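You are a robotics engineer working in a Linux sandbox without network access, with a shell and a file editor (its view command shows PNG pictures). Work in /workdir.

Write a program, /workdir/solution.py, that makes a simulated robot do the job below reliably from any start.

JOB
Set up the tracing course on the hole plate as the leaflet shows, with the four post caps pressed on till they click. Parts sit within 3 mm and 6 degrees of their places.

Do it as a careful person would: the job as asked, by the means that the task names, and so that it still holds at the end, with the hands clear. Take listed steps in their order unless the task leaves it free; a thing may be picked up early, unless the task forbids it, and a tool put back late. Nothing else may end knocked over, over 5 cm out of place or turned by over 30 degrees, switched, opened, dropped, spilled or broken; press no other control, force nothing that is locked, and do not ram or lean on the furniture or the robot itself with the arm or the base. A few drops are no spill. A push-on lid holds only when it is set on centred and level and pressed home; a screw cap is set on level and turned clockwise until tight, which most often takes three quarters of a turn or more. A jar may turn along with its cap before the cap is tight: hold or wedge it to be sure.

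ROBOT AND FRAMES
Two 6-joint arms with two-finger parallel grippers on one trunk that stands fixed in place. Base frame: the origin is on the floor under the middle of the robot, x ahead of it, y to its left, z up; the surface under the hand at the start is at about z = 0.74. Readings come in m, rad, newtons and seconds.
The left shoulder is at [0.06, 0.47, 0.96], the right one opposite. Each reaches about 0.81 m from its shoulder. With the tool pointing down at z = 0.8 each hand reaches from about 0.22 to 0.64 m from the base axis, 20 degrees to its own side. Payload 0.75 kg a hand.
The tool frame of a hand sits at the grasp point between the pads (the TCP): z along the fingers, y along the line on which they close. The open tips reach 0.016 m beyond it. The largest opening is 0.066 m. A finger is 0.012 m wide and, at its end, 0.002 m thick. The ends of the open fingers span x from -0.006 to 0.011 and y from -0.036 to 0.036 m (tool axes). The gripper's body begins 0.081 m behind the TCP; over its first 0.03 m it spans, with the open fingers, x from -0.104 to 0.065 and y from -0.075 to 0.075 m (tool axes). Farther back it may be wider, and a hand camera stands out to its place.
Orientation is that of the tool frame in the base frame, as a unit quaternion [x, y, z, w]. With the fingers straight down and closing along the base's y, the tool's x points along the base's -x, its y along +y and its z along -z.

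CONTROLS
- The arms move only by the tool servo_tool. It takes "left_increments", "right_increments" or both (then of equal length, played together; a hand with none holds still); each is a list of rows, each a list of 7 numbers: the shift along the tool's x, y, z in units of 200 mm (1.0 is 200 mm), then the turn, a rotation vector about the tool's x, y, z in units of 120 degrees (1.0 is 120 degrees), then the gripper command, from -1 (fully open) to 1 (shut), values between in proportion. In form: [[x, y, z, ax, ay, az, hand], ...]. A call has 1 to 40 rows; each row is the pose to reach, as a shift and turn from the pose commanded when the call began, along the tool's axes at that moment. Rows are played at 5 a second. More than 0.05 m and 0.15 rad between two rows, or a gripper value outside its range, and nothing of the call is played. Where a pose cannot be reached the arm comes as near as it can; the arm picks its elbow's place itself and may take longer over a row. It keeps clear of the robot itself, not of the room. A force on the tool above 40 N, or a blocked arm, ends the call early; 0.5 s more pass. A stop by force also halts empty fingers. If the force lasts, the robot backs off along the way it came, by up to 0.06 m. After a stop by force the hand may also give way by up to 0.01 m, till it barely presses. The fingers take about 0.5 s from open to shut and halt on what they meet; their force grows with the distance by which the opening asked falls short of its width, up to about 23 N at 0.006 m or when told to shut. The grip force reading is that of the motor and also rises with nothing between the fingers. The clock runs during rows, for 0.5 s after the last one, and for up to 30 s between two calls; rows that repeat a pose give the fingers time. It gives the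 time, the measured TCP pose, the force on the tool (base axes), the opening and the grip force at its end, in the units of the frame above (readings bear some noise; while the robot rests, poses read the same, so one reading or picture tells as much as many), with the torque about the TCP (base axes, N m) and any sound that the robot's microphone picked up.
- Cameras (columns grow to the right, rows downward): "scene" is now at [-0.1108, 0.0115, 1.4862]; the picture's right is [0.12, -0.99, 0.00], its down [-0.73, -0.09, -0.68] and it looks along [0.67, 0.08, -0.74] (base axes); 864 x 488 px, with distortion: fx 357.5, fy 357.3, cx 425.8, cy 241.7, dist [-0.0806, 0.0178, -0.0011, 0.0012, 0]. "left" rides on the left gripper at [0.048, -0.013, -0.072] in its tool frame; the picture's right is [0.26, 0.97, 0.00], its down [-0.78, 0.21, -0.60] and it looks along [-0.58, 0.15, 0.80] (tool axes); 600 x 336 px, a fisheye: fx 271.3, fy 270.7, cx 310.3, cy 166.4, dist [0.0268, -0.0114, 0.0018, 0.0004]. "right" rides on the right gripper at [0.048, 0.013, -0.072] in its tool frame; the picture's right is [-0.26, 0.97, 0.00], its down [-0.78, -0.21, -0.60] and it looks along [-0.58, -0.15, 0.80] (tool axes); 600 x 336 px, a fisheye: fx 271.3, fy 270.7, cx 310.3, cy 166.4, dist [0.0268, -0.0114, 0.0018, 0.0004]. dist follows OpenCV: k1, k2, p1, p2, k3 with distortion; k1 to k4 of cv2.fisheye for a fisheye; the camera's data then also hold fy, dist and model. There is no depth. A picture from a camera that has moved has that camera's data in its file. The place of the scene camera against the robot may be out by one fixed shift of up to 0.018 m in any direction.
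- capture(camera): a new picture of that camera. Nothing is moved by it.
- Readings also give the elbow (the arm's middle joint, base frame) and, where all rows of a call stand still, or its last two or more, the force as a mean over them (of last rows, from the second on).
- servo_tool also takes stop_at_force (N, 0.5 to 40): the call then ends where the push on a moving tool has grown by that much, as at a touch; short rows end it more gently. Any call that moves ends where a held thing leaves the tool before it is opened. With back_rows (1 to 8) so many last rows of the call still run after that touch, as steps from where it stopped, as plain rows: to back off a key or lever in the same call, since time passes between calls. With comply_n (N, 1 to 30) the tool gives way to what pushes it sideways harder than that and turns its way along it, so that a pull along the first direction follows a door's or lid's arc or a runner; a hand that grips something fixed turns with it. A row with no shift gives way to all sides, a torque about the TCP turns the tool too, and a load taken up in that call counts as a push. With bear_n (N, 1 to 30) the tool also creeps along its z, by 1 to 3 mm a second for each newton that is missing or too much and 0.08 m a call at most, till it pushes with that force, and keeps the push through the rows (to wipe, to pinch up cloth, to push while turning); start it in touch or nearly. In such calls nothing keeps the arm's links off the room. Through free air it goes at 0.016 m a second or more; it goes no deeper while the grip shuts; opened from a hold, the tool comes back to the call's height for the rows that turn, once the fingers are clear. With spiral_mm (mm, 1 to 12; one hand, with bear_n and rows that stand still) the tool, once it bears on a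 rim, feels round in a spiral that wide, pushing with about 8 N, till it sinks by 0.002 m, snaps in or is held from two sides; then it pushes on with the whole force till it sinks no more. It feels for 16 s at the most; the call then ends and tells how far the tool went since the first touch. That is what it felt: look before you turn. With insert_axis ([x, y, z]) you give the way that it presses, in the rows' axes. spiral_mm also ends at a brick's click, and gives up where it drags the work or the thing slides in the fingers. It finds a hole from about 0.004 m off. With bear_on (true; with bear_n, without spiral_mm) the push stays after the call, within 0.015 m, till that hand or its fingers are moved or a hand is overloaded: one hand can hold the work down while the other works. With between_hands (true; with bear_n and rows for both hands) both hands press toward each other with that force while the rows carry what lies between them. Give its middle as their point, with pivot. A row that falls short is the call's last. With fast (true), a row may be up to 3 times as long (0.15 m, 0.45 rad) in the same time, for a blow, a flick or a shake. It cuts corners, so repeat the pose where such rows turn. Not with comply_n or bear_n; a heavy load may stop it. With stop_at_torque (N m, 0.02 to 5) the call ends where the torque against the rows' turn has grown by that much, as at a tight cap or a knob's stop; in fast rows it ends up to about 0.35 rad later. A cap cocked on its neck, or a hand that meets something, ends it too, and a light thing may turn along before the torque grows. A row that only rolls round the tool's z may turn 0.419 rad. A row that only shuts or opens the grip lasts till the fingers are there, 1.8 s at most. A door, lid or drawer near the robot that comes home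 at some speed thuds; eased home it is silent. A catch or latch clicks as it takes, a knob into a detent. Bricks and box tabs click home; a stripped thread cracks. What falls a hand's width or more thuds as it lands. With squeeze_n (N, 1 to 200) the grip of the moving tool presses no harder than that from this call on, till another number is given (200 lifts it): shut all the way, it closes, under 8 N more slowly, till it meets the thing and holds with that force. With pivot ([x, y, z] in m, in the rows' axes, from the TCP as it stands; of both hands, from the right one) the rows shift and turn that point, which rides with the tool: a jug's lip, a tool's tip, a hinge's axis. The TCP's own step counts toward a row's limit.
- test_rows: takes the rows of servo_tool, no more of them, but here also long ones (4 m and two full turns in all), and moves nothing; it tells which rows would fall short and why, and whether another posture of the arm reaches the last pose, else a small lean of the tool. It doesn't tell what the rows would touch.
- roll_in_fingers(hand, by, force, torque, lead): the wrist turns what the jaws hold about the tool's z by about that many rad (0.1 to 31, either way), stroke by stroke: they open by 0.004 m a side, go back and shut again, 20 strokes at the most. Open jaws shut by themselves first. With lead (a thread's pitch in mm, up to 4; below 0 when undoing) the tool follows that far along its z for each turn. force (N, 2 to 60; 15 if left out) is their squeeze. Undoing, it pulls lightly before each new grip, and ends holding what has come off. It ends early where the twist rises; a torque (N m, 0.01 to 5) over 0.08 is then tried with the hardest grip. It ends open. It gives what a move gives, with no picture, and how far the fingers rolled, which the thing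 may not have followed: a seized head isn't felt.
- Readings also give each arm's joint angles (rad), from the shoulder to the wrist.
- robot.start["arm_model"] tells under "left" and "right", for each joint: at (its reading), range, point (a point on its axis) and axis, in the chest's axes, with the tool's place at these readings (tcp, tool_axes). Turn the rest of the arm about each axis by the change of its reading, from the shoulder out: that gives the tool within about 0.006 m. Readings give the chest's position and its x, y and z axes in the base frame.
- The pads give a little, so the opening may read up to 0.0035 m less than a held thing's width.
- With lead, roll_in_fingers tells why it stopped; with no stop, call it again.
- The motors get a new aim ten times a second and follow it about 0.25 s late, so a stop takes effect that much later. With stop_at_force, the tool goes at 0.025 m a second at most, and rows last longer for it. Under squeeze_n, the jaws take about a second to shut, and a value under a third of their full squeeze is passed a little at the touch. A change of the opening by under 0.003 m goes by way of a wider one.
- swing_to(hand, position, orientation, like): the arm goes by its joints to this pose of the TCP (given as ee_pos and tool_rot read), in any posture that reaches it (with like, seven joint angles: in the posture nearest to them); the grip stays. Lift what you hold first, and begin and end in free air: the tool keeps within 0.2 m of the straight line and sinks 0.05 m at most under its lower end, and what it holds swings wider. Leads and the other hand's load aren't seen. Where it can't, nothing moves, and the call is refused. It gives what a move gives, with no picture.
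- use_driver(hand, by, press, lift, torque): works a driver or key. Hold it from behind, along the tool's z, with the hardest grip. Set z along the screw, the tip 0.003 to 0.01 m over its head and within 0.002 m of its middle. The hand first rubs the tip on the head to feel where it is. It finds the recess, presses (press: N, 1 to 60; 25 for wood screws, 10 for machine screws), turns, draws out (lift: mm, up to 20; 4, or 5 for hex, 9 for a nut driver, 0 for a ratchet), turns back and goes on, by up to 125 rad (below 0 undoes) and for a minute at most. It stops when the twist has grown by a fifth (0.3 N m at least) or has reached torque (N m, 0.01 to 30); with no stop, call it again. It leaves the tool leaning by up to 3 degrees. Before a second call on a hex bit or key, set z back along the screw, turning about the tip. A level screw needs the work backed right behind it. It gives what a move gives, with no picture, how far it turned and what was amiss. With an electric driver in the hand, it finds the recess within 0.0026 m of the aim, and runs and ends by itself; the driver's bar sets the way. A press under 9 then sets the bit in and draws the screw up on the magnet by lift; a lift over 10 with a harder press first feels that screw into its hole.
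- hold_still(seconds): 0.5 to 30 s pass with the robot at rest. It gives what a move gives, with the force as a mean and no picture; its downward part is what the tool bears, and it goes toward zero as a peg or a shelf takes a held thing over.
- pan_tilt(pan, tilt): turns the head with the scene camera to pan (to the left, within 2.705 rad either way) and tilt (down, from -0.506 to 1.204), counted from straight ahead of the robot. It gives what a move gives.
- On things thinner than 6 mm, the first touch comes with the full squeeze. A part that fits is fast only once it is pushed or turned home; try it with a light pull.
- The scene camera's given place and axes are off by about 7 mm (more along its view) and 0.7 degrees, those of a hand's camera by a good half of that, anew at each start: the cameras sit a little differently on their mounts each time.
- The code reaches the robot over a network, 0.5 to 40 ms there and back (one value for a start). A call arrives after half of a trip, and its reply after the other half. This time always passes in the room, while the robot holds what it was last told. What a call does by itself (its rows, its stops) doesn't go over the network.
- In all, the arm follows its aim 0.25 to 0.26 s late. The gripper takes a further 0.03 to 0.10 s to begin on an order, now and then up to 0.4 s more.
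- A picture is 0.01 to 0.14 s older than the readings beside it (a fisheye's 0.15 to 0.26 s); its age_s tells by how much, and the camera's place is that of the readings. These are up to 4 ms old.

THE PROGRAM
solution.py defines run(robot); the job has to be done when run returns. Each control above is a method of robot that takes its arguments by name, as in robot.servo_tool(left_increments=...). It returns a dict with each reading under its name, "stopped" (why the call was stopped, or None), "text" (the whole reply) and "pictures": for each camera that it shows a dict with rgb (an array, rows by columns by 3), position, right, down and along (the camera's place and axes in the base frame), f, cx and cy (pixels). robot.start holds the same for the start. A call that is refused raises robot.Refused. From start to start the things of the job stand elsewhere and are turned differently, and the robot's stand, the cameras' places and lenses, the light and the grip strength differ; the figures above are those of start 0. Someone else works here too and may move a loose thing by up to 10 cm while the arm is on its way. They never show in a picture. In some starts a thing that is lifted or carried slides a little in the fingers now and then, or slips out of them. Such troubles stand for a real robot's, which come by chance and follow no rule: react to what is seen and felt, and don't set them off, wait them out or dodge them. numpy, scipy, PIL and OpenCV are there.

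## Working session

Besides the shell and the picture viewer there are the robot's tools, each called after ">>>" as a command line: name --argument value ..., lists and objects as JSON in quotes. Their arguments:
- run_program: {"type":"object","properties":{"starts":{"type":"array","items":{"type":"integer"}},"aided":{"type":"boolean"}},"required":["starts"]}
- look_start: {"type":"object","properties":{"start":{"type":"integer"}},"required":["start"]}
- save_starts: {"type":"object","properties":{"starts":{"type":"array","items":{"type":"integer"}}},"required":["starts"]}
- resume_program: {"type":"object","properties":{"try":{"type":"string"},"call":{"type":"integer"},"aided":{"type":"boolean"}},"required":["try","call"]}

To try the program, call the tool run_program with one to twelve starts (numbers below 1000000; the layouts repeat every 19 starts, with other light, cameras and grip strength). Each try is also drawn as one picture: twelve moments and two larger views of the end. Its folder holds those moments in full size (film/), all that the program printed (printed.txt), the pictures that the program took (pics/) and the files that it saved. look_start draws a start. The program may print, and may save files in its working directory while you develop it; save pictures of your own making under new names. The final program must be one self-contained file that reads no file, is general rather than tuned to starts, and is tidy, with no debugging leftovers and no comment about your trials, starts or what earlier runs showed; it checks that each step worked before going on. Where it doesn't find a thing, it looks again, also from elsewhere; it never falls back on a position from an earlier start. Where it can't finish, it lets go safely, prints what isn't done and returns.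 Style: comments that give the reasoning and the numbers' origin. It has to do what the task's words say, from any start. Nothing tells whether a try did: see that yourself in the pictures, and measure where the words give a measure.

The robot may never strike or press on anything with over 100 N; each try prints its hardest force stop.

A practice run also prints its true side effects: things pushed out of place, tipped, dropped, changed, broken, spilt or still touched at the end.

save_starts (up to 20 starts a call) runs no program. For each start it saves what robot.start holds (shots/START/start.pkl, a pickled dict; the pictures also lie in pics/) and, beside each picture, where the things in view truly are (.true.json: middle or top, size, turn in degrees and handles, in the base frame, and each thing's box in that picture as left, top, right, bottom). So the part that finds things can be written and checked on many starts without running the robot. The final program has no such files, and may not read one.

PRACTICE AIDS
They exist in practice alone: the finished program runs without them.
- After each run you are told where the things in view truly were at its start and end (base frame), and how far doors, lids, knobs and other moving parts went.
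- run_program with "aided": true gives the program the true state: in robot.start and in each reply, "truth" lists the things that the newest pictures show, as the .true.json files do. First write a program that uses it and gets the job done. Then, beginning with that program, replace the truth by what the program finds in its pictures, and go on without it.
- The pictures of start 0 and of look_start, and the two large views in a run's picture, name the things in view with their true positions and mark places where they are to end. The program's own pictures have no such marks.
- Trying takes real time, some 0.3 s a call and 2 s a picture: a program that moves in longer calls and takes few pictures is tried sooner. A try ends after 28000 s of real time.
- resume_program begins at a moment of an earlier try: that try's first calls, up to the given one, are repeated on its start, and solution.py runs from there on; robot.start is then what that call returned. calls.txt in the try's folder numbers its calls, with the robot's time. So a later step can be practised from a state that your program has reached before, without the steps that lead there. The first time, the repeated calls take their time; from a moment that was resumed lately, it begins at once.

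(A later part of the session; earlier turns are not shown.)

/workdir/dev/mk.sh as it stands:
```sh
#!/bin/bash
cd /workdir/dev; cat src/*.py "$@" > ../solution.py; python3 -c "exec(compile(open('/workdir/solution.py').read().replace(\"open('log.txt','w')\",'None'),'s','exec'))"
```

```bash
cd /workdir/dev && sed -n 1,260p src/80_work.py
```

```text
# ---------------------------------------------------------------- looking round

def facing(side, point, tilt, turn=0.0):
    """Tool axes that lean by tilt away from the shoulder towards a point, turned by turn."""
    return tool_axes(heading(point - shoulder(side)) + turn, tilt)


def vantage(arm, point, distance):
    """A comfortable pose from which the hand's camera has a point in front of the fingers."""
    for tilt in (0, -0.15, 0.15, -0.3, 0.3, 0.45, 0.6, 0.75):
        axes = facing(arm.side, point, tilt)
        sight = axes @ unit([-0.28, -0.08 * SIDES[arm.side], 0.96])
        tool = Pose(point - distance * sight - axes @ arm.cal.mount.p, axes)
        tool = tool.shifted(1.02 * inward(tool))
        if strain(arm.cal, tool) < 0.8:
            break
    return tool


class Lookout:
    """Gets to know the arms and the bench."""

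    # Tilt, turn and distance of the views that calibrate an arm; between them all joints move.
    CALIBRATION_VIEWS = [(0.1, 0, 0.22), (0.0, -0.9, 0.14), (0.45, -0.6, 0.12), (0.5, 0, 0.25),
                         (0.45, 0.6, 0.12), (0.0, 0.9, 0.14), (-0.25, 0, 0.16), (0.25, 0, 0.1)]
    # In front of the fingers a view covers 0.15 m by 0.5 m, so these show all that is in reach twice.
    SWEEP = {side: [(x, ys[0]) for x in (0.27, 0.39, 0.51, 0.62)] + [(x, ys[1]) for x in (0.59, 0.48, 0.37, 0.25)]
             for side, ys in (('right', (-0.43, -0.2)), ('left', (0.3, 0.05)))}

    def __init__(self, robot):
        self.robot = robot
        self.arms = {side: Arm(robot, side) for side in SIDES}
        self.bench = None
        self.doubts = []            # where a closer look did not bear out a find

    @property
    def height(self):
        return self.bench.safe_height() if self.bench else 0.87

    def use(self, side):
        """One arm works at a time, with the other one parked."""
        for other in self.arms.values():
            if other.side != side:
                other.park(self.height)
        return self.arms.get(side)

    def plate_from_afar(self):
        """The plate to within a few centimetres, by the head's camera."""
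        self.use(None)
        for pan, tilt in ((-0.1, 0.9), (0.25, 0.75), (-0.4, 1.05)):
            self.robot.pan_tilt(pan=pan, tilt=tilt)
            picture = self.robot.capture(camera='scene')['pictures']['scene']
            plate = find_plate(View(picture, given_camera(picture)))
            if plate is not None:
                return plate
        raise Mishap('the hole plate is not to be seen')

    def circle(self, arm, plate):
        """Views of the plate from all round, each with the arm's motor angles."""
        for tilt, turn, distance in self.CALIBRATION_VIEWS:
            axes = facing(arm.side, plate.p, tilt, turn)
            tool = Pose(plate.p - distance * axes @ arm.cal.mount.R[:, 2], axes)
            tool.p[2] = max(tool.p[2], 0.89)
            for _ in range(30):
                if strain(arm.cal, tool) > 1:
                    tool.p += 0.01 * unit((shoulder(arm.side) - tool.p) * [1, 1, 0])
            arm.travel(tool, self.height)
            yield arm.look(), arm.q

    def calibrate(self):
        """Both hands look at the plate's holes; that gives their errors and its place."""
        plate, sightings, views = self.plate_from_afar(), [], []
        for side, arm in self.arms.items():
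            arm.cal = Calibration(side)
        for side in SIDES:
            arm, count = self.use(side), 0
            shots = [(match_holes(view, plate, 0.08), view, q) for view, q in self.circle(arm, plate)]
            # The pattern repeats, so the view with most of it comes first; the others then have to agree.
            for match, view, q in sorted(shots, key=lambda shot: -len(shot[0][0]) if shot[0] else 0):
                view.pose = arm.cal.tool(q) * arm.cal.mount
                match = match_holes(view, plate, 0.025) if count else match
                if match and (count == 0 or np.linalg.norm(match[2].p - view.pose.p) < 0.025):
                    sightings.append((side, q, plate.inv() * match[2]))
                    views.append(view)
                    plate, count = calibrate(self.arms, plate, sightings), count + 1
            if count < 5 or np.abs(arm.cal.x / Calibration.SPREAD).max() > 4.5:
                raise Mishap(f'the {side} hand does not make out the holes of the plate')
        for view, (_, _, camera) in zip(views, sightings):
            view.pose = plate * camera
        self.bench = Bench(right_way_round(views, plate))

    def sweep(self, shift):
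        views = []
        for side in sorted(SIDES, key=lambda side: self.arms[side].parked):
            arm = self.use(side)
            for x, y in self.SWEEP[side]:
                arm.travel(vantage(arm, np.array([x, y, TABLE_Z]) + shift, 0.28), self.height)
                views.append(arm.look())
        return views

    def follow_plate(self, views):
        """Finds the plate in these views; if it is far from where it was, the head's camera helps."""
        bench = self.bench
        near = sorted(views, key=lambda view: np.linalg.norm(view.pose.p + [0.1, 0, 0] - bench.plate.p))[:4]
        for far in (False, True):
            guess = self.plate_from_afar() if far else bench.plate
            found = [plate for plate in (plate_in(view, guess, 0.05) for view in near) if plate is not None]
            for plate in found:
                if sum(np.linalg.norm(plate.p - other.p) < 6 * MM for other in found) > max(1, len(found) / 2):
                    return bench.move_plate(right_way_round(near, plate) if far else plate)
        raise Mishap('the hole plate is not to be seen')

    def survey(self, shift=np.zeros(3)):
        """Looks the whole bench over: checks the loose parts known so far and seeks the others."""
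        bench, views = self.bench, self.sweep(shift)
        self.follow_plate(views)
        survey = Survey(views, bench, self.doubts)
        bench.boards = survey.boards()
        bench.front = survey.front_edge()
        for part in list(bench.parts):
            if bench.on_plate(part.pose) and part.kind.pegged and bench.socket(part.kind, part.pose):
                if not survey.is_filled(part.pose.p):
                    bench.parts.remove(part)
            elif part.step is None and not bench.on_stems(part.kind, part.pose):
                part.pose, score = refine(views, part.kind, part.pose)
                if score < FOUND:
                    bench.parts.remove(part)
        # The steel parts come last, when all that could be taken for them is accounted for.
        for kind in (ARCH, WAVE, ZIGZAG, START_CONE, FINISH_CONE, BALL, TEACH, CAP, RING, POST):
            lacking = sum(step.kind is kind for step in COURSE) - sum(part.kind is kind for part in bench.parts)
            if lacking:
                bench.parts += survey.find(kind, bench.parts, lacking)
        bench.complete()
        return survey


# ---------------------------------------------------------------- handling a part

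EMPTY = 0.8 * MM    # shut on nothing, the fingers read less than this
SEEN = 0.38         # likeness that confirms a part where it is expected: it scores 0.5 to 0.8, bare ground under 0.3


def spot(view, kind, pose, reach):
    """A part's pose in one close view, if it is within reach of pose; else None."""
    guesses, fits = [pose], []
    if kind.pegged and not is_upright(pose):        # from afar it looks much the same end for end
        middle = pose.to_world(kind.middle * UP)
        guesses.append(Pose(middle, rot_z(np.pi)) * Pose(-middle) * pose)
    for guess in guesses:
        shifts, scores = score_grid([view], kind, guess, reach, 1.2 * MM)
        guess = guess.shifted(shifts[np.argmax(scores - 0.05 * np.sum(shifts ** 2, axis=1) / reach ** 2)])
        spread = play(kind, guess) * ([0.5, 0.5, 0.4, 1, 1, 0.4] if kind.family == 'contour' else 0.6)
        fits.append(fit_shape([view], shape_at(kind, guess), guess, spread)[0])
    scores = [score_at([view], kind, fit) for fit in fits]
    return fits[int(np.argmax(scores))] if max(scores) > SEEN else None


def spot_in_hand(view, tool, kind, grip, held):
    """The pose of the held part in the tool's frame. It may have slid along the pads or swung between them.

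    A cap or a ring is too squat to show a swing, and a wire leaves a contour some play in all ways.
    """
    squat, best = kind.height < 0.02, (-np.inf, held)
    slides = level_grid((-7 * MM, 7.5 * MM), (-10 * MM, 10.5 * MM), 0, 1 * MM).reshape(-1, 3)[:, [0, 2, 1]]
    # A slide along the line of sight hardly shows, so it takes more to make us believe in one.
    lengths = np.linalg.norm(slides, axis=1) + np.abs(slides @ unit(PAD - tool.to_local(view.pose.p)))
    swings = [0] if squat else [0, 4, -4, 8, -8, 13, -13, 18, -18]
    for swing, twist in np.array(list(itertools.product(swings, [0, 5, -5] if grip.on_wire else [0]))) * DEG:
        swung = Pose(PAD, rot_y(swing)) * Pose(-PAD) * held * Pose(grip.pad, rot_z(twist)) * Pose(-grip.pad)
        scores = likeness(view, kind, tool * swung, slides @ tool.R.T)[0]
        scores -= 0.01 * lengths / MM + 0.025 * np.sqrt((abs(swing) + abs(twist)) / (4 * DEG))
        if scores.max() > best[0]:
            best = (scores.max(), swung.shifted(slides[scores.argmax()]))
    spread = np.array([1.5 * MM, 1.5 * MM, 1.2 * MM, 1.2 * DEG, (1 if squat else 3) * DEG, 1.2 * DEG * (kind.family == 'contour')])
    if grip.on_wire:
        spread *= [1.5, 2, 1, 2, 1, 2]
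    return tool.inv() * fit_shape([view], kind.shape, tool * best[1], spread, (6, 4, 3, 2, 1.5))[0]


def levelled(pose):
    return Pose(pose.p, rot_z(heading(pose.R[:, 0])))


class Carry:
    """One leg of a part's way: picking it up, carrying it and putting it down."""

    def __init__(self, lookout, part, leg, step=None):
        self.bench, self.height, self.doubts = lookout.bench, lookout.height, lookout.doubts
        self.part, self.kind, self.leg, self.grip, self.step = part, part.kind, leg, leg.grip, step
        self.arm = lookout.use(leg.side)
        self.arm.clicked, self.arm.yaw_slack = False, (0.4 if part.kind.family == 'contour' else 2) * DEG
        self.held = None            # the part's pose in the tool's frame
        self.aloft = False          # whether the part would fall if the fingers opened
        self.lens = None            # any view from this hand, to work out what others would show
        self.on_plate = self.bench.on_plate(leg.target)
        self.local = self.bench.plate.inv() * leg.target
        self.neighbours = self.bench.assembly(leg.target) if self.on_plate else None
        self.sink = self.bench.socket(self.kind, leg.target)        # from the first touch to the seat
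        self.stir = 0 if self.kind.pegged else 2.2 * MM             # a peg that is stirred would drag the plate

    def forget(self, why):
        """Takes the part off the map, so that it is sought anew."""
        self.doubts.append(self.part.middle)
        self.bench.parts.remove(self.part)
        raise Mishap(f'the {self.kind.name} {why}')

    def approach(self):
        """Puts the open fingers round the part; False if it has shifted enough to call for a new plan."""
        arm, leg, kind, grip = self.arm, self.leg, self.kind, self.grip.pose
        arm.travel(arm.backed_off(leg.source * grip, self.height), self.height, leg.openings[0])
        self.lens = arm.look()
        pose = spot(self.lens, kind, leg.source, 0.01)
        if pose is None:
            self.forget('is not where it was')
        self.part.pose = pose
        if np.linalg.norm(pose.p - leg.source.p) > 6 * MM:
            return False
        arm.travel(self.grip.entry(pose * grip), self.height)
        if self.grip.on_wire:
            arm.line(self.grip.entry(pose * grip), 0.01)
        for _ in range(4):
            arm.settle(pose * grip, PAD, 1.1 * MM)
            pose = spot(arm.look(), kind, pose, 4 * MM)
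            if pose is None:
                break
            self.part.pose = pose
            off = np.abs((pose * grip).to_local(arm.tool.to_world(PAD)) - PAD)
            if np.all(off < [2.2 * MM, 1.6 * MM, 2.5 * MM]):
                return True
        raise Mishap(f'the {kind.name} is not between the fingers')

    def take(self):
        """Closes the fingers; that centres the part between the pads and squares it to them."""
        arm, grip = self.arm, self.grip
        held = arm.tool.inv() * self.part.pose
        axes = rot_y(heading((held.R @ grip.pose.R)[[2, 0], 2])) @ grip.pose.R.T
        self.held = Pose(held.to_world(grip.pad) * [1, 0, 1] - axes @ grip.pad, axes)
        arm.set_opening(0)
        if not self.is_firm():
            self.forget('was not there for the fingers to take')

    def is_firm(self):
        """The pads give, so the opening reads up to 3.5 mm less than the part's width."""
        return max(self.grip.width - 5 * MM, EMPTY) < self.arm.gap < self.grip.width + 2 * MM

    @property
    def swing(self):
        """How far the part is turned in the fingers from the planned grip."""
        return np.linalg.norm(vec_of(self.held.R @ self.grip.pose.R))

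    def aim(self, seat, above=0.0):
        return seat.shifted(above * UP) * self.held.inv()

    def look(self):
        """Sees how the part sits in the hand; returns the view, with the part masked out."""
        arm = self.arm
        view = arm.look()
        if not self.is_firm():
```

```bash
cd /workdir/dev && sed -n 260,500p src/80_work.py
```

```text
        if not self.is_firm():
            raise Mishap(f'the {self.kind.name} has slipped from the grip')
        self.held = spot_in_hand(view, arm.tool, self.kind, self.grip, self.held)
        arm.load = self.held.to_world(self.kind.skin)
        if self.swing > 18 * DEG or score_at([view], self.kind, arm.tool * self.held) < SEEN - 0.13:
            raise Mishap(f'the {self.kind.name} does not sit in the fingers as it should')
        view.free[cv2.dilate(paint(view, self.kind.shape.pieces, arm.tool * self.held), disc(2)) > 0] = 0
        return view

    def by_neighbours(self, view, seat):
        """The seat as the parts already in place round it show it; None if they do not.

        A right fit finds over 0.4 of their outline, a wrong one under 0.3.
        """
        if self.neighbours is not None:
            spread = np.array([1.2 * MM, 1.2 * MM, 0.8 * MM, 0.2 * DEG, 0.2 * DEG, 0.3 * DEG])
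            seat, found = fit_shape([view], self.neighbours, seat, spread, (5, 3, 2, 1.5))
            if found > 0.38:
                return seat
        return None

    def seat_in(self, view):
        """The seat by a close view, in which the plate's holes and parts show up the arm's last errors."""
        if not self.on_plate:
            return self.leg.target
        plate, holes = plate_close_up(view, self.bench.plate)
        seat = plate * self.local
        return levelled(seat.towards(self.by_neighbours(view, seat) or seat, 1 / (1 + len(holes) ** 2 / 5)))

    def overviews(self, tool, part=None):
        """Safe poses near a tool pose; first those that show most holes of the plate, and the part if given."""
        arm, bench, lens = self.arm, self.bench, self.lens
        hand = paint(lens, fingers(arm.gap), lens.pose * arm.cal.mount.inv())
        if self.held is not None:
            hand |= paint(lens, self.kind.shape.pieces, lens.pose * arm.cal.mount.inv() * self.held)
        clear = np.uint8(cv2.dilate(hand, disc(10)) == 0)
        clear[:10] = 0
        holes = bench.plate.to_world(HOLE_POINTS)
        others = [other for other in bench.parts if bench.on_plate(other.pose) and other is not self.part]
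        level = rot_z(heading(tool.R[:, 1]))
        ranked = []
        for across, back, rise in itertools.product((0, -0.04, 0.04), (0, -0.03, 0.03, 0.06), (0, 0.04)):
            pose = arm.backed_off(tool, bench.safe_height() + rise).shifted(level @ [across, back, 0])
            camera = within_reach(arm.side, pose) * arm.cal.mount
            seen = sample(clear, lens.project(holes, camera), cv2.INTER_NEAREST) > 0
            for other in others:
                seen &= ~other.kind.shape.hides(other.pose.to_local(holes), other.pose.to_local(camera.p))
            merit = min(seen.sum(), 7) - 25 * np.linalg.norm([across, back, rise])
            if part is not None:
                skin = part.pose.to_world(part.kind.skin)
                merit += 12 * sample(clear, lens.project(skin, camera), cv2.INTER_NEAREST).mean()
            ranked.append((merit, pose))
        return [pose for _, pose in sorted(ranked, key=lambda entry: -entry[0])]

    def check_plate(self):
        """Makes sure from a safe height that the plate is still there, and follows small shifts of it."""
        bench, seat = self.bench, self.leg.target
        for tool in self.overviews(self.aim(seat))[:3]:
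            self.arm.travel(tool, self.height)
            view = self.look()
            plate = plate_in(view, bench.plate, 0.025)
            if plate is None and self.by_neighbours(view, seat):
                return
            if plate is not None and np.linalg.norm((plate * self.local).p - seat.p) < 0.02:
                return bench.move_plate(plate)
        raise Mishap('the hole plate is not where it was')

    def bring(self):
        """Lifts the part and carries it to just above its seat; returns that seat."""
        arm, seat = self.arm, self.leg.target
        self.aloft, arm.load = True, self.held.to_world(self.kind.skin)
        arm.line(arm.tool.shifted(0.024 * UP), 0.008)
        if self.on_plate:
            self.check_plate()
            seat = self.bench.plate * self.local
        arm.travel(self.aim(seat), self.height)
        arm.settle(self.aim(seat, self.sink + 0.012), self.held.p, 2.5 * MM)
        return self.seat_in(self.look())

    def ends(self, seat):
        """Where the held part's peg or holes are, in the seat's frame."""
        return (seat.inv() * self.arm.tool * self.held).to_world(self.kind.ends)

    def feel_in(self, seat, sink):
        """Lets the part down from just above its hole or stems; True if it gets a good way in."""
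        arm = self.arm
        if self.kind.family != 'contour':
            arm.lower(self.aim(seat, sink - 6 * MM), self.held.p, 4, 5 * MM, self.stir)
            return arm.clicked or self.ends(seat)[0, 2] < sink - 3 * MM
        # A bar with one end on a tip swings in the fingers under 2 N, too little to feel, and from
        # 5 degrees on it binds on the other stem. So it goes down in small steps, watched by the camera.
        top, held_up = self.ends(seat)[:, 2].max(), False
        for _ in range(14):
            if held_up:     # stirring frees the joints of their friction, and that lets the hand down too
                arm.nudge(self.aim(seat), self.held.p, 0.8 * MM, max(arm.bearing(), 0), self.stir)
            else:
                arm.nudge(self.aim(seat), self.held.p, 2.2 * MM)
            self.look()
            heights = self.ends(seat)[:, 2]
            if heights.max() < sink - 5 * MM:
                return True
            if np.ptp(heights) > 8 * MM or arm.bearing() > 7:
                break
            top, held_up = heights.max(), top - 0.8 * MM < heights.max() < sink + 3 * MM
        return False

    def press(self, seat):
        """Lowers the part till it rests; True if that is on its seat. Heights are known to about 2 mm."""
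        self.arm.lower(self.aim(seat, -2.5 * MM), self.held.p, 4, 6 * MM)
        if self.kind.family == 'contour':
            self.look()
        return self.arm.clicked or self.ends(seat)[:, 2].max() < 4.5 * MM

    def unbind(self):
        """Raises the low end of a bar that is askew on a stem; a straight pull would draw the post out."""
        pose = self.arm.tool * self.held
        skew = np.ptp(pose.to_world(self.kind.ends)[:, 2])
        if is_upright(pose) and skew > 3 * MM:
            self.arm.line(self.aim(levelled(pose), skew / 2), 2 * MM)

    def thread(self, seat, sink, looking):
        """Gets a peg home in its hole or a part home on its stems; returns the seat as it was felt.

        The plate slides under a few newtons, so the part is never dragged over it: it is let down
        gently, and if it does not sink in it is lifted and tried at the likeliest place that is left.
        The chamfers catch a miss of about 1.5 mm, and the seat is mostly known that well.
        """
        arm, span = self.arm, np.arange(-15, 16) * 0.4 * MM
        # The errors that the seat may have: along x, along y, and a twist that moves a bar's ends apart in y.
        x, y, twist = np.meshgrid(span, span, span if self.kind.family == 'contour' else [0], indexing='ij')
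        chance = (1 + (x ** 2 + y ** 2 + 2 * twist ** 2) / (2.8 * MM) ** 2) ** -4
        for _ in range(12):
            best = np.unravel_index(gaussian_filter(chance, 2).argmax(), chance.shape)
            trial = seat * Pose([x[best], y[best], 0], rot_z(twist[best] / HOLE_SPAN))
            arm.settle(self.aim(trial, sink + 4 * MM), self.held.p, 1.3 * MM)
            if self.feel_in(trial, sink):
                felt = levelled(arm.tool * self.held)
                felt.p[2] = seat.p[2]
                if self.press(felt):
                    return felt
            for end, got in zip(self.kind.ends[:, 0], self.ends(seat)):
                miss = np.hypot(x + end - got[0], y + twist * end / HOLE_SPAN - got[1])
                catches = 0.05 + 0.85 * np.exp(-(miss / (1.6 * MM)) ** 4)
                is_in = got[2] < min(sink - 3 * MM, self.ends(seat)[:, 2].max() - 3 * MM)
                chance *= catches if is_in else 1 - catches
            self.unbind()
            arm.line(self.aim(trial, sink + 0.012), 6 * MM)
            view = self.look()
            seat = self.seat_in(view) if looking else seat
            if self.swing > 6 * DEG and tightness(self.bench, self.bench.points(self.part), self.aim(seat), arm.gap) == np.inf:
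                break
        raise Mishap(f'the {self.kind.name} does not go in')

    def click(self, seat):
        """Presses a cap on till it is heard to snap; that takes about 5 N if it is centred."""
        self.arm.lower(self.aim(seat, -8 * MM), self.held.p, 20, 4 * MM, self.stir)
        if self.arm.clicked:
            self.part.pose, self.part.step = self.bench.place(self.step), self.step

    def let_go(self, opening):
        arm = self.arm
        if arm.opening == 0:
            arm.relax()
            arm.set_opening(opening)
        arm.load, self.held = arm.load[:0], None
        entry = self.grip.entry(arm.tool)
        arm.line(entry, 0.01)
        arm.line(entry.shifted(0.015 * UP), 0.01)

    def inspect(self, tool):
        """Looks at the part that was put down from this pose of the tool; True if it is on its seat."""
        arm, kind, bench = self.arm, self.kind, self.bench
        arm.travel(self.overviews(tool, self.part)[0], bench.safe_height())
        view = arm.look()
        if self.on_plate:
            bench.move_plate(plate_in(view, bench.plate, 0.015) or bench.plate)
        seat = self.seat_in(view)
        if not self.sink:
            pose = spot(view, kind, seat, 8 * MM)
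            self.part.pose = pose or seat
            return pose is not None
        # In a hole or on stems it can only be too high. The camera tells a rise of 4 mm, though not by much.
        rises = np.arange(-2 * MM, self.sink + 4 * MM, 1 * MM)
        scores = np.array([score_at([view], kind, seat.shifted(rise * UP)) for rise in rises]) - 0.05 * (rises > 3.5 * MM)
        rise = rises[scores.argmax()] * (rises[scores.argmax()] > 3.5 * MM)
        self.part.pose = (bench.plate * self.local).shifted(rise * UP)
        return scores.max() > SEEN - 0.05 and rise == 0

    def run(self):
        if not self.approach():
            return
        self.take()
        part, seat = self.part, self.leg.target
        off = part.pose.p - seat.p
        if self.step and is_upright(part.pose) and np.hypot(*off[:2]) < 3 * MM and off[2] < self.sink - 3 * MM:
            # It is in already and only has to be pressed home; a pull on a cap would draw out its post.
            seat = levelled(part.pose.shifted(-off[2] * UP))
            self.press(seat)
        elif self.sink:
            seat = self.thread(self.bring(), self.sink, True)
        else:
            seat = self.bring()
            self.arm.settle(self.aim(seat, 5 * MM), self.held.p, 1.5 * MM)
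            self.press(seat)
        self.aloft, part.pose = False, seat
        if self.kind is CAP and self.step:
            self.click(seat)
        tool = self.arm.tool
        self.let_go(self.leg.openings[1])
        seated = self.inspect(tool)
        if self.step and (part.step if self.kind is CAP else seated):
            part.pose, part.step = self.bench.place(self.step), self.step
        elif self.step or not seated:
            raise Mishap(f'the {self.kind.name} is not home')

    def put_back(self):
        """Sets the part down by touch where it came from; one that has slipped may hang much lower."""
        arm, home = self.arm, self.part.pose
        sink, slack = self.bench.socket(self.kind, home), 0 if self.is_firm() else 0.065
        self.unbind()
        arm.travel(self.aim(home), self.height + slack)
        if sink and not slack:
            arm.settle(self.aim(home, sink + 0.011), self.held.p, 3 * MM)
            self.thread(home, sink, False)
        else:
            arm.settle(self.aim(home, slack + 0.015), self.held.p, 3 * MM)
            arm.lower(self.aim(home, -2.5 * MM), self.held.p, 3, 6 * MM)

    def give_up(self):
        """After a mishap: what is still held is put back, and the hand is lifted clear."""
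        arm = self.arm
        try:
            if self.aloft:
                arm.set_opening(0)
                if arm.gap > EMPTY:
                    self.put_back()
        finally:
            self.let_go(max(*self.leg.openings, self.kind.width + 9 * MM))
            arm.line(arm.raised(arm.tool, self.height), 0.015)
```

```bash
cd /workdir/dev && ./mk.sh dlog.py && (time timeout 560 python3 mock.py 3 0.3) 2>&1 | tail -8; grep -E "^t=|MISHAP|Trace|Error|end" /tmp/log.txt | cut -c1-150 | tail -40
```

```text
The course is set up.
calls 596 t 656.8999999999997

real	0m50.359s
user	0m49.309s
sys	0m1.228s
t=49 start cone at A2 right tilt 20 turn 0 pad [ 0.  0. 23.] cost 0.1 from [ 618 -493  740] to [501 -62 748] q [-2 43 83 -3 34  6] [43 50 68  1 42 -3]
t=83 finish cone at F3 right tilt 20 turn 0 pad [ 0.  0. 23.] cost 0.0 from [ 611 -216  740] to [297 -48 748] q [25 52 66 -2 43  4] [ 60  31 105   4  
t=112 gauge ball at D3 right tilt 20 turn 0 pad [ 0.  0. 23.] cost 0.0 from [ 538 -531  740] to [374 -69 748] q [ -7  32 105   0  23  -1] [51 35 98  3
t=145 teach point at C2 right tilt 15 turn 0 pad [ 0.  0. 23.] cost 0.1 from [ 377 -517  740] to [424 -41 748] q [ -4  16 137 -26  15  51] [50 45 76 -
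t=177 post at B1 right tilt 15 turn 0 pad [ 0.  0. 33.] cost 0.1 from [ 515 -255  748] to [472 -13 748] q [ 22  36  92  14  41 -48] [48 56 53 -1 56  4
t=206 post at E1 right tilt 15 turn 0 pad [ 0.  0. 33.] cost 0.1 from [ 515 -305  748] to [357  18 748] q [ 16  34  96  16  40 -56] [59 46 72 -1 47  5
t=235 post at B4 right tilt 15 turn 0 pad [ 0.  0. 33.] cost 0.2 from [ 515 -355  748] to [ 441 -128  748] q [ 19  32  99 -18  40  62] [41 36 92  1 37
t=266 post at E4 right tilt 20 turn 0 pad [ 0.  0. 33.] cost 0.0 from [ 515 -405  748] to [326 -97 748] q [  8  27 111   2  22  -4] [ 54  27 111   1  
t=31 zigzag contour at B4-E4 left tilt 35 turn 0 pad [-20.    0.    1.5] cost 2.5 from [464 209 770] to [ 384 -113  792] q [  18   33  108   59   37 -
t=341 wave contour at B1-E1 left tilt 5 turn 0 pad [0.  0.  1.5] cost 0.4 from [573 225 770] to [414   3 792] q [ 24  55  56   5  67 -58] [54 57 47 -3
t=378 arch contour at B1-B4 left tilt 20 turn -150 pad [35.5  0.  21. ] cost 3.5 from [518 217 770] to [457 -70 800] q [ 22  32  97  17  34 -42] [ 49 
t=413 ring at E1 left tilt 0 turn 0 pad [0.  0.  7.8] cost 1.2 from [402 164 762] to [357  18 800] q [42 37 92  0 52  1] [57 48 62  0 70 12] open [34.
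t=441 ring at E4 left tilt 15 turn 0 pad [0.  0.  7.8] cost 1.5 from [391 233 762] to [326 -97 800] q [ 36  24 119  -4  22   8] [65 56 46  0 62  0] op
t=302 cap at B1 right tilt -25 turn 0 pad [ 0.  0. 10.] cost 2.4 from [ 354 -255  762] to [472 -13 809] q [35 38 94  2 73  4] [ 42  49  62  21  52 127
t=514 cap at E1 right tilt 5 turn 0 pad [ 0.  0. 10.] cost 0.2 from [ 354 -305  762] to [357  18 809] q [ 29  18 127   0  30  -1] [59 50 55 -2 70 25] 
t=544 cap at B4 right tilt 15 turn 0 pad [ 0.  0. 12.] cost 0.4 from [ 354 -355  762] to [ 441 -128  809] q [ 24  12 139 -14  14  27] [ 36  38  79  17
t=574 cap at E4 right tilt 5 turn 0 pad [ 0.  0. 10.] cost 0.2 from [ 354 -405  762] to [326 -97 809] q [ 13  14 135  -1  26   3] [56 29 95 -4 53 43] 
end t=657 real 49 cpu 50
```

```bash
cd /workdir/dev && cp -r src /tmp/src_023 && (nohup sh -c 'for i in $(seq 1 400); do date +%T; free -m | sed -n 2p; ps -eo rss,cmd --sort=-rss | head -4 | cut -c1-100; sleep 15; done' > /tmp/mon.txt 2>&1 &)
```

```text
(no output)
```

>>> run_program --starts '[58,60,62,64,67,68,72,73,74,75]'

```text
start 58: the program ran to its end; ended at 2242 s after 1901 calls; force stops 0; side effects: none; picture: runs/023_start58/film.png
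truly, at the start (base frame, m): hole plate middle [0.437, -0.061, 0.753], turned -7.0 degrees; start cone middle [0.327, -0.219, 0.769], turned 90.0 degrees; gauge ball middle [0.315, -0.325, 0.75], turned 93.0 degrees; teach point middle [0.655, -0.474, 0.775], turned 63.0 degrees; finish cone middle [0.533, -0.25, 0.769], turned -160.0 degrees; course post middle [0.571, -0.307, 0.784], turned -88.0 degrees; course post middle [0.573, -0.357, 0.784], turned -88.0 degrees; course post middle [0.575, -0.407, 0.784], turned -88.0 degrees; course post middle [0.577, -0.457, 0.784], turned -88.0 degrees; wave contour middle [0.581, 0.175, 0.801], turned -90.0 degrees; zigzag contour middle [0.471, 0.176, 0.803], turned -90.0 degrees; arch contour middle [0.526, 0.175, 0.806], turned -90.0 degrees; spacer ring middle [0.403, 0.211, 0.766], turned -90.0 degrees; spacer ring middle [0.403, 0.141, 0.766], turned -90.0 degrees; post cap middle [0.412, -0.313, 0.771], turned -88.0 degrees; post cap middle [0.414, -0.363, 0.771], turned -88.0 degrees
truly, at the end (base frame, m): hole plate middle [0.437, -0.061, 0.753], turned -7.0 degrees; start cone middle [0.335, -0.069, 0.777], turned 105.0 degrees; gauge ball middle [0.459, -0.043, 0.781], turned -58.0 degrees; teach point middle [0.415, -0.079, 0.783], turned 96.0 degrees; finish cone middle [0.538, -0.053, 0.777], turned -147.0 degrees; course post middle [0.503, -0.008, 0.784], turned -27.0 degrees; course post middle [0.384, 0.006, 0.784], turned -16.0 degrees; course post middle [0.489, -0.128, 0.784], turned -18.0 degrees; course post middle [0.37, -0.114, 0.784], turned -40.0 degrees; wave contour middle [0.43, -0.12, 0.823], turned -7.0 degrees; zigzag contour middle [0.444, -0.001, 0.825], turned -7.0 degrees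; arch contour middle [0.377, -0.053, 0.836], turned -97.0 degrees; spacer ring middle [0.489, -0.127, 0.804], turned -29.0 degrees; spacer ring middle [0.503, -0.008, 0.804], turned 97.0 degrees; post cap middle [0.503, -0.008, 0.818], turned -86.0 degrees; post cap middle [0.384, 0.006, 0.818], turned 24.0 degrees
Looking again: the wave contour does not sit in the fingers as it should
Looking again: the wave contour does not sit in the fingers as it should
Looking again: the cap is not home
Looking again: the cap is not between the fingers
Looking again: the cap is not between the fingers
Looking again: the cap is not between the fingers
Looking again: the cap is not between the fingers
Looking again: the cap is not where it was
The course is set up.

start 60: the program ran to its end; ended at 1100 s after 925 calls; force stops 0; side effects: none; picture: runs/023_start60/film.png
truly, at the start (base frame, m): hole plate middle [0.399, -0.055, 0.753], turned 165.0 degrees; start cone middle [0.618, -0.493, 0.769], turned 64.0 degrees; gauge ball middle [0.538, -0.531, 0.773], turned -167.0 degrees; teach point middle [0.377, -0.517, 0.775], turned 59.0 degrees; finish cone middle [0.611, -0.216, 0.769], turned 112.0 degrees; course post middle [0.515, -0.255, 0.784], turned -90.0 degrees; course post middle [0.515, -0.305, 0.784], turned -90.0 degrees; course post middle [0.515, -0.355, 0.784], turned -90.0 degrees; course post middle [0.515, -0.405, 0.784], turned -90.0 degrees; wave contour middle [0.573, 0.225, 0.801], turned -81.0 degrees; zigzag contour middle [0.464, 0.209, 0.803], turned -81.0 degrees; arch contour middle [0.518, 0.217, 0.806], turned -81.0 degrees; spacer ring middle [0.391, 0.233, 0.766], turned -81.0 degrees; spacer ring middle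 [0.402, 0.164, 0.766], turned -81.0 degrees; post cap middle [0.355, -0.255, 0.771], turned -90.0 degrees; post cap middle [0.355, -0.305, 0.771], turned -90.0 degrees
truly, at the end (base frame, m): hole plate middle [0.399, -0.055, 0.753], turned 165.0 degrees; start cone middle [0.5, -0.061, 0.777], turned 119.0 degrees; gauge ball middle [0.374, -0.069, 0.781], turned -83.0 degrees; teach point middle [0.423, -0.04, 0.783], turned 131.0 degrees; finish cone middle [0.297, -0.048, 0.777], turned 146.0 degrees; course post middle [0.473, -0.012, 0.784], turned -94.0 degrees; course post middle [0.357, 0.019, 0.784], turned -93.0 degrees; course post middle [0.441, -0.128, 0.784], turned -101.0 degrees; course post middle [0.325, -0.097, 0.784], turned -49.0 degrees; wave contour middle [0.415, 0.004, 0.823], turned -15.0 degrees; zigzag contour middle [0.383, -0.112, 0.825], turned -15.0 degrees; arch contour middle [0.457, -0.07, 0.836], turned -105.0 degrees; spacer ring middle [0.325, -0.097, 0.804], turned -106.0 degrees; spacer ring middle [0.357, 0.019, 0.804], turned -87.0 degrees; post cap middle [0.473, -0.012, 0.818], turned 145.0 degrees; post cap middle [0.357, 0.019, 0.818], turned -86.0 degrees
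Looking again: the left arm was stopped: stopped in row 2 (left hand): the held thing left the tool; the commanded pose is now the measured one
The course is set up.

start 62: the program ran to its end; ended at 1631 s after 1365 calls; force stops 1, the hardest at 40 N; side effects: none; picture: runs/023_start62/film.png
truly, at the start (base frame, m): hole plate middle [0.488, 0.01, 0.753], turned -178.0 degrees; start cone middle [0.539, -0.514, 0.769], turned 66.0 degrees; gauge ball middle [0.496, -0.16, 0.773], turned 27.0 degrees; teach point middle [0.676, -0.321, 0.775], turned 33.0 degrees; finish cone middle [0.401, -0.427, 0.769], turned -25.0 degrees; course post middle [0.565, -0.205, 0.784], turned -90.0 degrees; course post middle [0.565, -0.255, 0.784], turned -90.0 degrees; course post middle [0.565, -0.305, 0.784], turned -90.0 degrees; course post middle [0.565, -0.355, 0.784], turned -90.0 degrees; wave contour middle [0.536, 0.322, 0.795], turned 87.0 degrees; zigzag contour middle [0.422, 0.35, 0.795], turned -8.0 degrees; arch contour middle [0.432, 0.169, 0.798], turned 3.0 degrees; spacer ring middle [0.387, 0.297, 0.766], turned -86.0 degrees; spacer ring middle [0.391, 0.227, 0.766], turned -86.0 degrees; post cap middle [0.405, -0.205, 0.771], turned -90.0 degrees; post cap middle [0.405, -0.255, 0.771], turned -90.0 degrees
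truly, at the end (base frame, m): hole plate middle [0.488, 0.01, 0.753], turned -178.0 degrees; start cone middle [0.587, 0.034, 0.777], turned -144.0 degrees; gauge ball middle [0.469, -0.01, 0.781], turned 0.0 degrees; teach point middle [0.508, 0.031, 0.783], turned 65.0 degrees; finish cone middle [0.389, -0.013, 0.777], turned -4.0 degrees; course post middle [0.55, -0.048, 0.784], turned -121.0 degrees; course post middle [0.546, 0.072, 0.784], turned -77.0 degrees; course post middle [0.43, -0.052, 0.784], turned -98.0 degrees; course post middle [0.426, 0.068, 0.784], turned -52.0 degrees; wave contour middle [0.487, 0.07, 0.823], turned -178.0 degrees; zigzag contour middle [0.49, -0.05, 0.825], turned -178.0 degrees; arch contour middle [0.548, 0.012, 0.836], turned 92.0 degrees; spacer ring middle [0.427, 0.068, 0.804], turned -94.0 degrees; spacer ring middle [0.43, -0.052, 0.804], turned -99.0 degrees; post cap middle [0.55, -0.048, 0.818], turned 82.0 degrees; post cap middle [0.546, 0.072, 0.818], turned -48.0 degrees
Looking again: the arch contour does not sit in the fingers as it should
Looking again: the left arm was stopped: stopped in row 1 (left hand): the force on the tool passed its limit at 40 N (the readings are from after the stop); the commanded pose is now the measured one
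Looking again: the arch contour does not sit in the fingers as it should
The course is set up.

start 64: the program ran to its end; ended at 1389 s after 1101 calls; force stops 0; side effects: none; picture: runs/023_start64/film.png
truly, at the start (base frame, m): hole plate middle [0.572, -0.053, 0.753], turned 105.0 degrees; start cone middle [0.594, -0.519, 0.769], turned -166.0 degrees; gauge ball middle [0.479, -0.555, 0.773], turned 42.0 degrees; teach point middle [0.376, -0.201, 0.775], turned -53.0 degrees; finish cone middle [0.622, -0.509, 0.75], turned 2.0 degrees; course post middle [0.615, -0.255, 0.784], turned -90.0 degrees; course post middle [0.615, -0.305, 0.784], turned -90.0 degrees; course post middle [0.615, -0.355, 0.784], turned -90.0 degrees; course post middle [0.615, -0.405, 0.784], turned -90.0 degrees; wave contour middle [0.625, 0.22, 0.801], turned -90.0 degrees; zigzag contour middle [0.515, 0.22, 0.803], turned -90.0 degrees; arch contour middle [0.57, 0.22, 0.806], turned -90.0 degrees; spacer ring middle [0.447, 0.255, 0.766], turned -90.0 degrees; spacer ring middle [0.447, 0.185, 0.766], turned -90.0 degrees; post cap middle [0.455, -0.255, 0.771], turned -90.0 degrees; post cap middle [0.455, -0.305, 0.771], turned -90.0 degrees
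truly, at the end (base frame, m): hole plate middle [0.572, -0.053, 0.753], turned 105.0 degrees; start cone middle [0.617, -0.144, 0.777], turned -123.0 degrees; gauge ball middle [0.548, -0.038, 0.781], turned 118.0 degrees; teach point middle [0.597, -0.067, 0.783], turned 62.0 degrees; finish cone middle [0.527, 0.039, 0.777], turned 68.0 degrees; course post middle [0.615, 0.021, 0.784], turned -107.0 degrees; course post middle [0.646, -0.096, 0.784], turned -45.0 degrees; course post middle [0.499, -0.01, 0.784], turned -25.0 degrees; course post middle [0.529, -0.126, 0.784], turned -65.0 degrees; wave contour middle [0.63, -0.038, 0.823], turned -75.0 degrees; zigzag contour middle [0.514, -0.068, 0.825], turned -75.0 degrees; arch contour middle [0.588, -0.11, 0.836], turned -165.0 degrees; spacer ring middle [0.498, -0.009, 0.804], turned -124.0 degrees; spacer ring middle [0.614, 0.021, 0.804], turned 167.0 degrees; post cap middle [0.615, 0.021, 0.818], turned -55.0 degrees; post cap middle [0.646, -0.096, 0.818], turned 84.0 degrees
Looking again: the finish cone is not between the fingers
The course is set up.

start 67: the program ran to its end; ended at 1093 s after 916 calls; force stops 0; side effects: none; picture: runs/023_start67/film.png
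truly, at the start (base frame, m): hole plate middle [0.455, 0.008, 0.753], turned -173.0 degrees; start cone middle [0.63, -0.004, 0.769], turned 83.0 degrees; gauge ball middle [0.666, -0.423, 0.773], turned -54.0 degrees; teach point middle [0.67, -0.295, 0.775], turned -158.0 degrees; finish cone middle [0.649, -0.379, 0.769], turned -41.0 degrees; course post middle [0.563, -0.193, 0.784], turned -89.0 degrees; course post middle [0.564, -0.243, 0.784], turned -89.0 degrees; course post middle [0.565, -0.293, 0.784], turned -89.0 degrees; course post middle [0.566, -0.343, 0.784], turned -89.0 degrees; wave contour middle [0.598, 0.244, 0.801], turned -111.0 degrees; zigzag contour middle [0.495, 0.284, 0.803], turned -111.0 degrees; arch contour middle [0.547, 0.264, 0.806], turned -111.0 degrees; spacer ring middle [0.445, 0.341, 0.766], turned -111.0 degrees; spacer ring middle [0.419, 0.276, 0.766], turned -111.0 degrees; post cap middle [0.403, -0.197, 0.771], turned -89.0 degrees; post cap middle [0.404, -0.247, 0.771], turned -89.0 degrees
truly, at the end (base frame, m): hole plate middle [0.455, 0.008, 0.753], turned -173.0 degrees; start cone middle [0.552, 0.04, 0.777], turned 91.0 degrees; gauge ball middle [0.438, -0.014, 0.781], turned -7.0 degrees; teach point middle [0.473, 0.03, 0.783], turned -120.0 degrees; finish cone middle [0.359, -0.024, 0.777], turned 37.0 degrees; course post middle [0.522, -0.044, 0.784], turned -110.0 degrees; course post middle [0.507, 0.075, 0.784], turned -47.0 degrees; course post middle [0.403, -0.059, 0.784], turned -28.0 degrees; course post middle [0.388, 0.06, 0.784], turned -43.0 degrees; wave contour middle [0.448, 0.068, 0.823], turned 8.0 degrees; zigzag contour middle [0.463, -0.052, 0.825], turned -173.0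 degrees; arch contour middle [0.515, 0.015, 0.836], turned 97.0 degrees; spacer ring middle [0.388, 0.06, 0.804], turned -116.0 degrees; spacer ring middle [0.403, -0.059, 0.804], turned -125.0 degrees; post cap middle [0.522, -0.044, 0.818], turned 78.0 degrees; post cap middle [0.507, 0.075, 0.818], turned -71.0 degrees
The course is set up.

start 68: the program ran to its end; ended at 1285 s after 1045 calls; force stops 0; side effects: none; picture: runs/023_start68/film.png
truly, at the start (base frame, m): hole plate middle [0.529, 0.002, 0.753], turned 72.0 degrees; start cone middle [0.647, -0.222, 0.769], turned 167.0 degrees; gauge ball middle [0.356, -0.055, 0.773], turned -40.0 degrees; teach point middle [0.535, -0.403, 0.775], turned 83.0 degrees; finish cone middle [0.675, -0.492, 0.769], turned -71.0 degrees; course post middle [0.565, -0.205, 0.784], turned -90.0 degrees; course post middle [0.565, -0.255, 0.784], turned -90.0 degrees; course post middle [0.565, -0.305, 0.784], turned -90.0 degrees; course post middle [0.565, -0.355, 0.784], turned -90.0 degrees; wave contour middle [0.59, 0.276, 0.801], turned -92.0 degrees; zigzag contour middle [0.48, 0.28, 0.803], turned -92.0 degrees; arch contour middle [0.535, 0.278, 0.806], turned -92.0 degrees; spacer ring middle [0.413, 0.317, 0.766], turned -92.0 degrees; spacer ring middle [0.411, 0.247, 0.766], turned -92.0 degrees; post cap middle [0.405, -0.205, 0.771], turned -90.0 degrees; post cap middle [0.405, -0.255, 0.771], turned -90.0 degrees
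truly, at the end (base frame, m): hole plate middle [0.529, 0.002, 0.753], turned 72.0 degrees; start cone middle [0.517, -0.099, 0.777], turned 161.0 degrees; gauge ball middle [0.516, 0.027, 0.781], turned -27.0 degrees; teach point middle [0.542, -0.023, 0.783], turned 55.0 degrees; finish cone middle [0.54, 0.103, 0.777], turned -5.0 degrees; course post middle [0.604, 0.041, 0.784], turned -66.0 degrees; course post middle [0.453, -0.037, 0.784], turned -97.0 degrees; course post middle [0.49, 0.078, 0.784], turned -144.0 degrees; wave contour middle [0.586, -0.016, 0.823], turned -108.0 degrees; zigzag contour middle [0.472, 0.021, 0.825], turned -108.0 degrees; arch contour middle [0.511, -0.055, 0.836], turned 162.0 degrees; spacer ring middle [0.49, 0.078, 0.804], turned -154.0 degrees; spacer ring middle [0.604, 0.041, 0.804], turned 165.0 degrees; post cap middle [0.604, 0.041, 0.818], turned -67.0 degrees; post cap middle [0.568, -0.073, 0.818], turned -119.0 degrees; post cap middle [0.453, -0.037, 0.818], turned -87.0 degrees
The course is set up.

start 72: the program ran to its end; ended at 1482 s after 1170 calls; force stops 0; side effects: none; picture: runs/023_start72/film.png
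truly, at the start (base frame, m): hole plate middle [0.491, 0.0, 0.753], turned 1.0 degrees; start cone middle [0.651, -0.038, 0.769], turned -132.0 degrees; gauge ball middle [0.322, -0.171, 0.773], turned -42.0 degrees; teach point middle [0.437, -0.121, 0.775], turned 20.0 degrees; finish cone middle [0.543, -0.419, 0.769], turned 85.0 degrees; course post middle [0.558, -0.197, 0.784], turned -90.0 degrees; course post middle [0.558, -0.247, 0.784], turned -90.0 degrees; course post middle [0.558, -0.297, 0.784], turned -90.0 degrees; course post middle [0.557, -0.347, 0.784], turned -90.0 degrees; wave contour middle [0.619, 0.242, 0.801], turned -92.0 degrees; zigzag contour middle [0.509, 0.246, 0.803], turned -92.0 degrees; arch contour middle [0.564, 0.244, 0.806], turned -92.0 degrees; spacer ring middle [0.443, 0.283, 0.766], turned -92.0 degrees; spacer ring middle [0.451, 0.222, 0.766], turned 112.0 degrees; post cap middle [0.398, -0.196, 0.771], turned -90.0 degrees; post cap middle [0.398, -0.246, 0.771], turned -90.0 degrees
truly, at the end (base frame, m): hole plate middle [0.491, 0.0, 0.753], turned 1.0 degrees; start cone middle [0.391, -0.022, 0.777], turned 159.0 degrees; gauge ball middle [0.51, 0.02, 0.781], turned -21.0 degrees; teach point middle [0.471, -0.021, 0.783], turned 32.0 degrees; finish cone middle [0.59, 0.022, 0.777], turned 6.0 degrees; course post middle [0.552, -0.059, 0.784], turned -122.0 degrees; course post middle [0.55, 0.061, 0.784], turned -78.0 degrees; course post middle [0.432, -0.061, 0.784], turned -100.0 degrees; course post middle [0.43, 0.059, 0.784], turned -50.0 degrees; wave contour middle [0.491, -0.06, 0.823], turned -179.0 degrees; zigzag contour middle [0.489, 0.059, 0.825], turned 1.0 degrees; arch contour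 middle [0.431, -0.002, 0.836], turned -89.0 degrees; spacer ring middle [0.55, 0.061, 0.804], turned -72.0 degrees; spacer ring middle [0.551, -0.059, 0.804], turned 93.0 degrees; post cap middle [0.552, -0.059, 0.818], turned -139.0 degrees; post cap middle [0.55, 0.061, 0.818], turned -9.0 degrees
Looking again: the wave contour does not sit in the fingers as it should
The course is set up.

start 73: the program ran to its end; ended at 3361 s after 2477 calls; force stops 0; side effects: none; picture: runs/023_start73/film.png
truly, at the start (base frame, m): hole plate middle [0.506, -0.07, 0.753], turned -152.0 degrees; start cone middle [0.644, -0.377, 0.769], turned -15.0 degrees; gauge ball middle [0.311, -0.298, 0.75], turned 91.0 degrees; teach point middle [0.306, -0.226, 0.775], turned 98.0 degrees; finish cone middle [0.497, -0.519, 0.769], turned -94.0 degrees; course post middle [0.565, -0.255, 0.784], turned -90.0 degrees; course post middle [0.565, -0.305, 0.784], turned -90.0 degrees; course post middle [0.565, -0.355, 0.784], turned -90.0 degrees; course post middle [0.565, -0.405, 0.784], turned -90.0 degrees; wave contour middle [0.561, 0.205, 0.801], turned -103.0 degrees; zigzag contour middle [0.454, 0.229, 0.803], turned -103.0 degrees; arch contour middle [0.507, 0.217, 0.806], turned -103.0 degrees; spacer ring middle [0.395, 0.278, 0.766], turned -103.0 degrees; spacer ring middle [0.38, 0.21, 0.766], turned -103.0 degrees; post cap middle [0.405, -0.255, 0.771], turned -90.0 degrees; post cap middle [0.405, -0.305, 0.771], turned -90.0 degrees
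truly, at the end (base frame, m): hole plate middle [0.506, -0.07, 0.753], turned -152.0 degrees; start cone middle [0.585, -0.005, 0.777], turned 92.0 degrees; gauge ball middle [0.498, -0.097, 0.781], turned -109.0 degrees; teach point middle [0.515, -0.043, 0.783], turned 77.0 degrees; finish cone middle [0.428, -0.135, 0.777], turned -47.0 degrees; course post middle [0.531, 0.011, 0.784], turned -50.0 degrees; course post middle [0.588, -0.094, 0.784], turned -28.0 degrees; course post middle [0.425, -0.046, 0.784], turned -94.0 degrees; course post middle [0.482, -0.151, 0.784], turned -73.0 degrees; wave contour middle [0.478, -0.018, 0.823], turned -152.0 degrees; zigzag contour middle [0.535, -0.123, 0.825], turned -152.0 degrees; arch contour middle [0.559, -0.041, 0.836], turned 118.0 degrees; spacer ring middle [0.482, -0.151, 0.804], turned -153.0 degrees; spacer ring middle [0.425, -0.046, 0.804], turned -88.0 degrees; post cap middle [0.531, 0.011, 0.818], turned 76.0 degrees; post cap middle [0.588, -0.094, 0.818], turned 89.0 degrees
Looking again: the zigzag contour does not go in
Looking again: the wave contour does not sit in the fingers as it should
Looking again: the arch contour does not sit in the fingers as it should
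Looking again: the cap is not between the fingers
Looking again: the cap is not between the fingers
Looking again: the cap is not home
Looking again: the cap was not there for the fingers to take
The course is set up.

start 74: the program ran to its end; ended at 1431 s after 1158 calls; force stops 0; side effects: none; picture: runs/023_start74/film.png
truly, at the start (base frame, m): hole plate middle [0.49, -0.056, 0.753], turned -97.0 degrees; start cone middle [0.295, -0.019, 0.769], turned 82.0 degrees; gauge ball middle [0.535, -0.471, 0.773], turned -32.0 degrees; teach point middle [0.291, -0.311, 0.775], turned -44.0 degrees; finish cone middle [0.624, -0.355, 0.769], turned -109.0 degrees; course post middle [0.522, -0.251, 0.784], turned -90.0 degrees; course post middle [0.521, -0.301, 0.784], turned -90.0 degrees; course post middle [0.521, -0.351, 0.784], turned -90.0 degrees; course post middle [0.52, -0.401, 0.784], turned -90.0 degrees; wave contour middle [0.555, 0.208, 0.801], turned -92.0 degrees; zigzag contour middle [0.445, 0.212, 0.803], turned -92.0 degrees; arch contour middle [0.5, 0.21, 0.806], turned -92.0 degrees; spacer ring middle [0.379, 0.249, 0.766], turned -92.0 degrees; spacer ring middle [0.376, 0.179, 0.766], turned -92.0 degrees; post cap middle [0.362, -0.25, 0.771], turned -90.0 degrees; post cap middle [0.361, -0.3, 0.771], turned -90.0 degrees
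truly, at the end (base frame, m): hole plate middle [0.49, -0.056, 0.753], turned -97.0 degrees; start cone middle [0.483, 0.046, 0.777], turned 94.0 degrees; gauge ball middle [0.507, -0.078, 0.781], turned 11.0 degrees; teach point middle [0.472, -0.034, 0.783], turned -90.0 degrees; finish cone middle [0.497, -0.158, 0.777], turned -86.0 degrees; course post middle [0.557, -0.004, 0.784], turned -41.0 degrees; course post middle [0.438, 0.011, 0.784], turned -98.0 degrees; course post middle [0.542, -0.123, 0.784], turned -110.0 degrees; course post middle [0.423, -0.108, 0.784], turned -64.0 degrees; wave contour middle [0.43, -0.048, 0.823], turned -97.0 degrees; zigzag contour middle [0.549, -0.064, 0.825], turned -97.0 degrees; arch contour middle [0.497, 0.003, 0.836], turned -7.0 degrees; spacer ring middle [0.423, -0.108, 0.804], turned -133.0 degrees; spacer ring middle [0.541, -0.124, 0.804], turned -93.0 degrees; post cap middle [0.557, -0.004, 0.818], turned 83.0 degrees; post cap middle [0.542, -0.123, 0.818], turned -76.0 degrees
Looking again: the ring does not go in
The course is set up.

start 75: the program ran to its end; ended at 1297 s after 1033 calls; force stops 0; side effects: none; picture: runs/023_start75/film.png
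truly, at the start (base frame, m): hole plate middle [0.499, -0.045, 0.753], turned 145.0 degrees; start cone middle [0.317, -0.173, 0.75], turned -153.0 degrees; gauge ball middle [0.317, -0.09, 0.773], turned -4.0 degrees; teach point middle [0.629, -0.232, 0.775], turned 123.0 degrees; finish cone middle [0.629, -0.319, 0.769], turned -138.0 degrees; course post middle [0.565, -0.255, 0.784], turned -90.0 degrees; course post middle [0.565, -0.305, 0.784], turned -90.0 degrees; course post middle [0.565, -0.355, 0.784], turned -90.0 degrees; course post middle [0.565, -0.405, 0.784], turned -90.0 degrees; wave contour middle [0.575, 0.22, 0.801], turned -90.0 degrees; zigzag contour middle [0.465, 0.22, 0.803], turned -90.0 degrees; arch contour middle [0.52, 0.22, 0.806], turned -90.0 degrees; spacer ring middle [0.397, 0.255, 0.766], turned -90.0 degrees; spacer ring middle [0.386, 0.194, 0.766], turned 138.0 degrees; post cap middle [0.347, -0.204, 0.749], turned -177.0 degrees; post cap middle [0.405, -0.305, 0.771], turned -90.0 degrees
truly, at the end (base frame, m): hole plate middle [0.499, -0.045, 0.753], turned 145.0 degrees; start cone middle [0.593, -0.085, 0.777], turned -108.0 degrees; gauge ball middle [0.471, -0.05, 0.781], turned -19.0 degrees; teach point middle [0.527, -0.04, 0.783], turned -171.0 degrees; finish cone middle [0.405, -0.005, 0.777], turned -92.0 degrees; course post middle [0.582, -0.03, 0.784], turned -55.0 degrees; course post middle [0.484, 0.039, 0.784], turned -34.0 degrees; course post middle [0.515, -0.128, 0.784], turned -91.0 degrees; course post middle [0.416, -0.06, 0.784], turned -45.0 degrees; wave contour middle [0.533, 0.004, 0.823], turned -35.0 degrees; zigzag contour middle [0.466, -0.095, 0.825], turned -35.0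 degrees; arch contour middle [0.549, -0.079, 0.836], turned -124.0 degrees; spacer ring middle [0.416, -0.06, 0.804], turned -123.0 degrees; spacer ring middle [0.484, 0.039, 0.804], turned -94.0 degrees; post cap middle [0.582, -0.03, 0.818], turned 161.0 degrees; post cap middle [0.484, 0.039, 0.818], turned -125.0 degrees
Looking again: the ring is not between the fingers
The course is set up.
```

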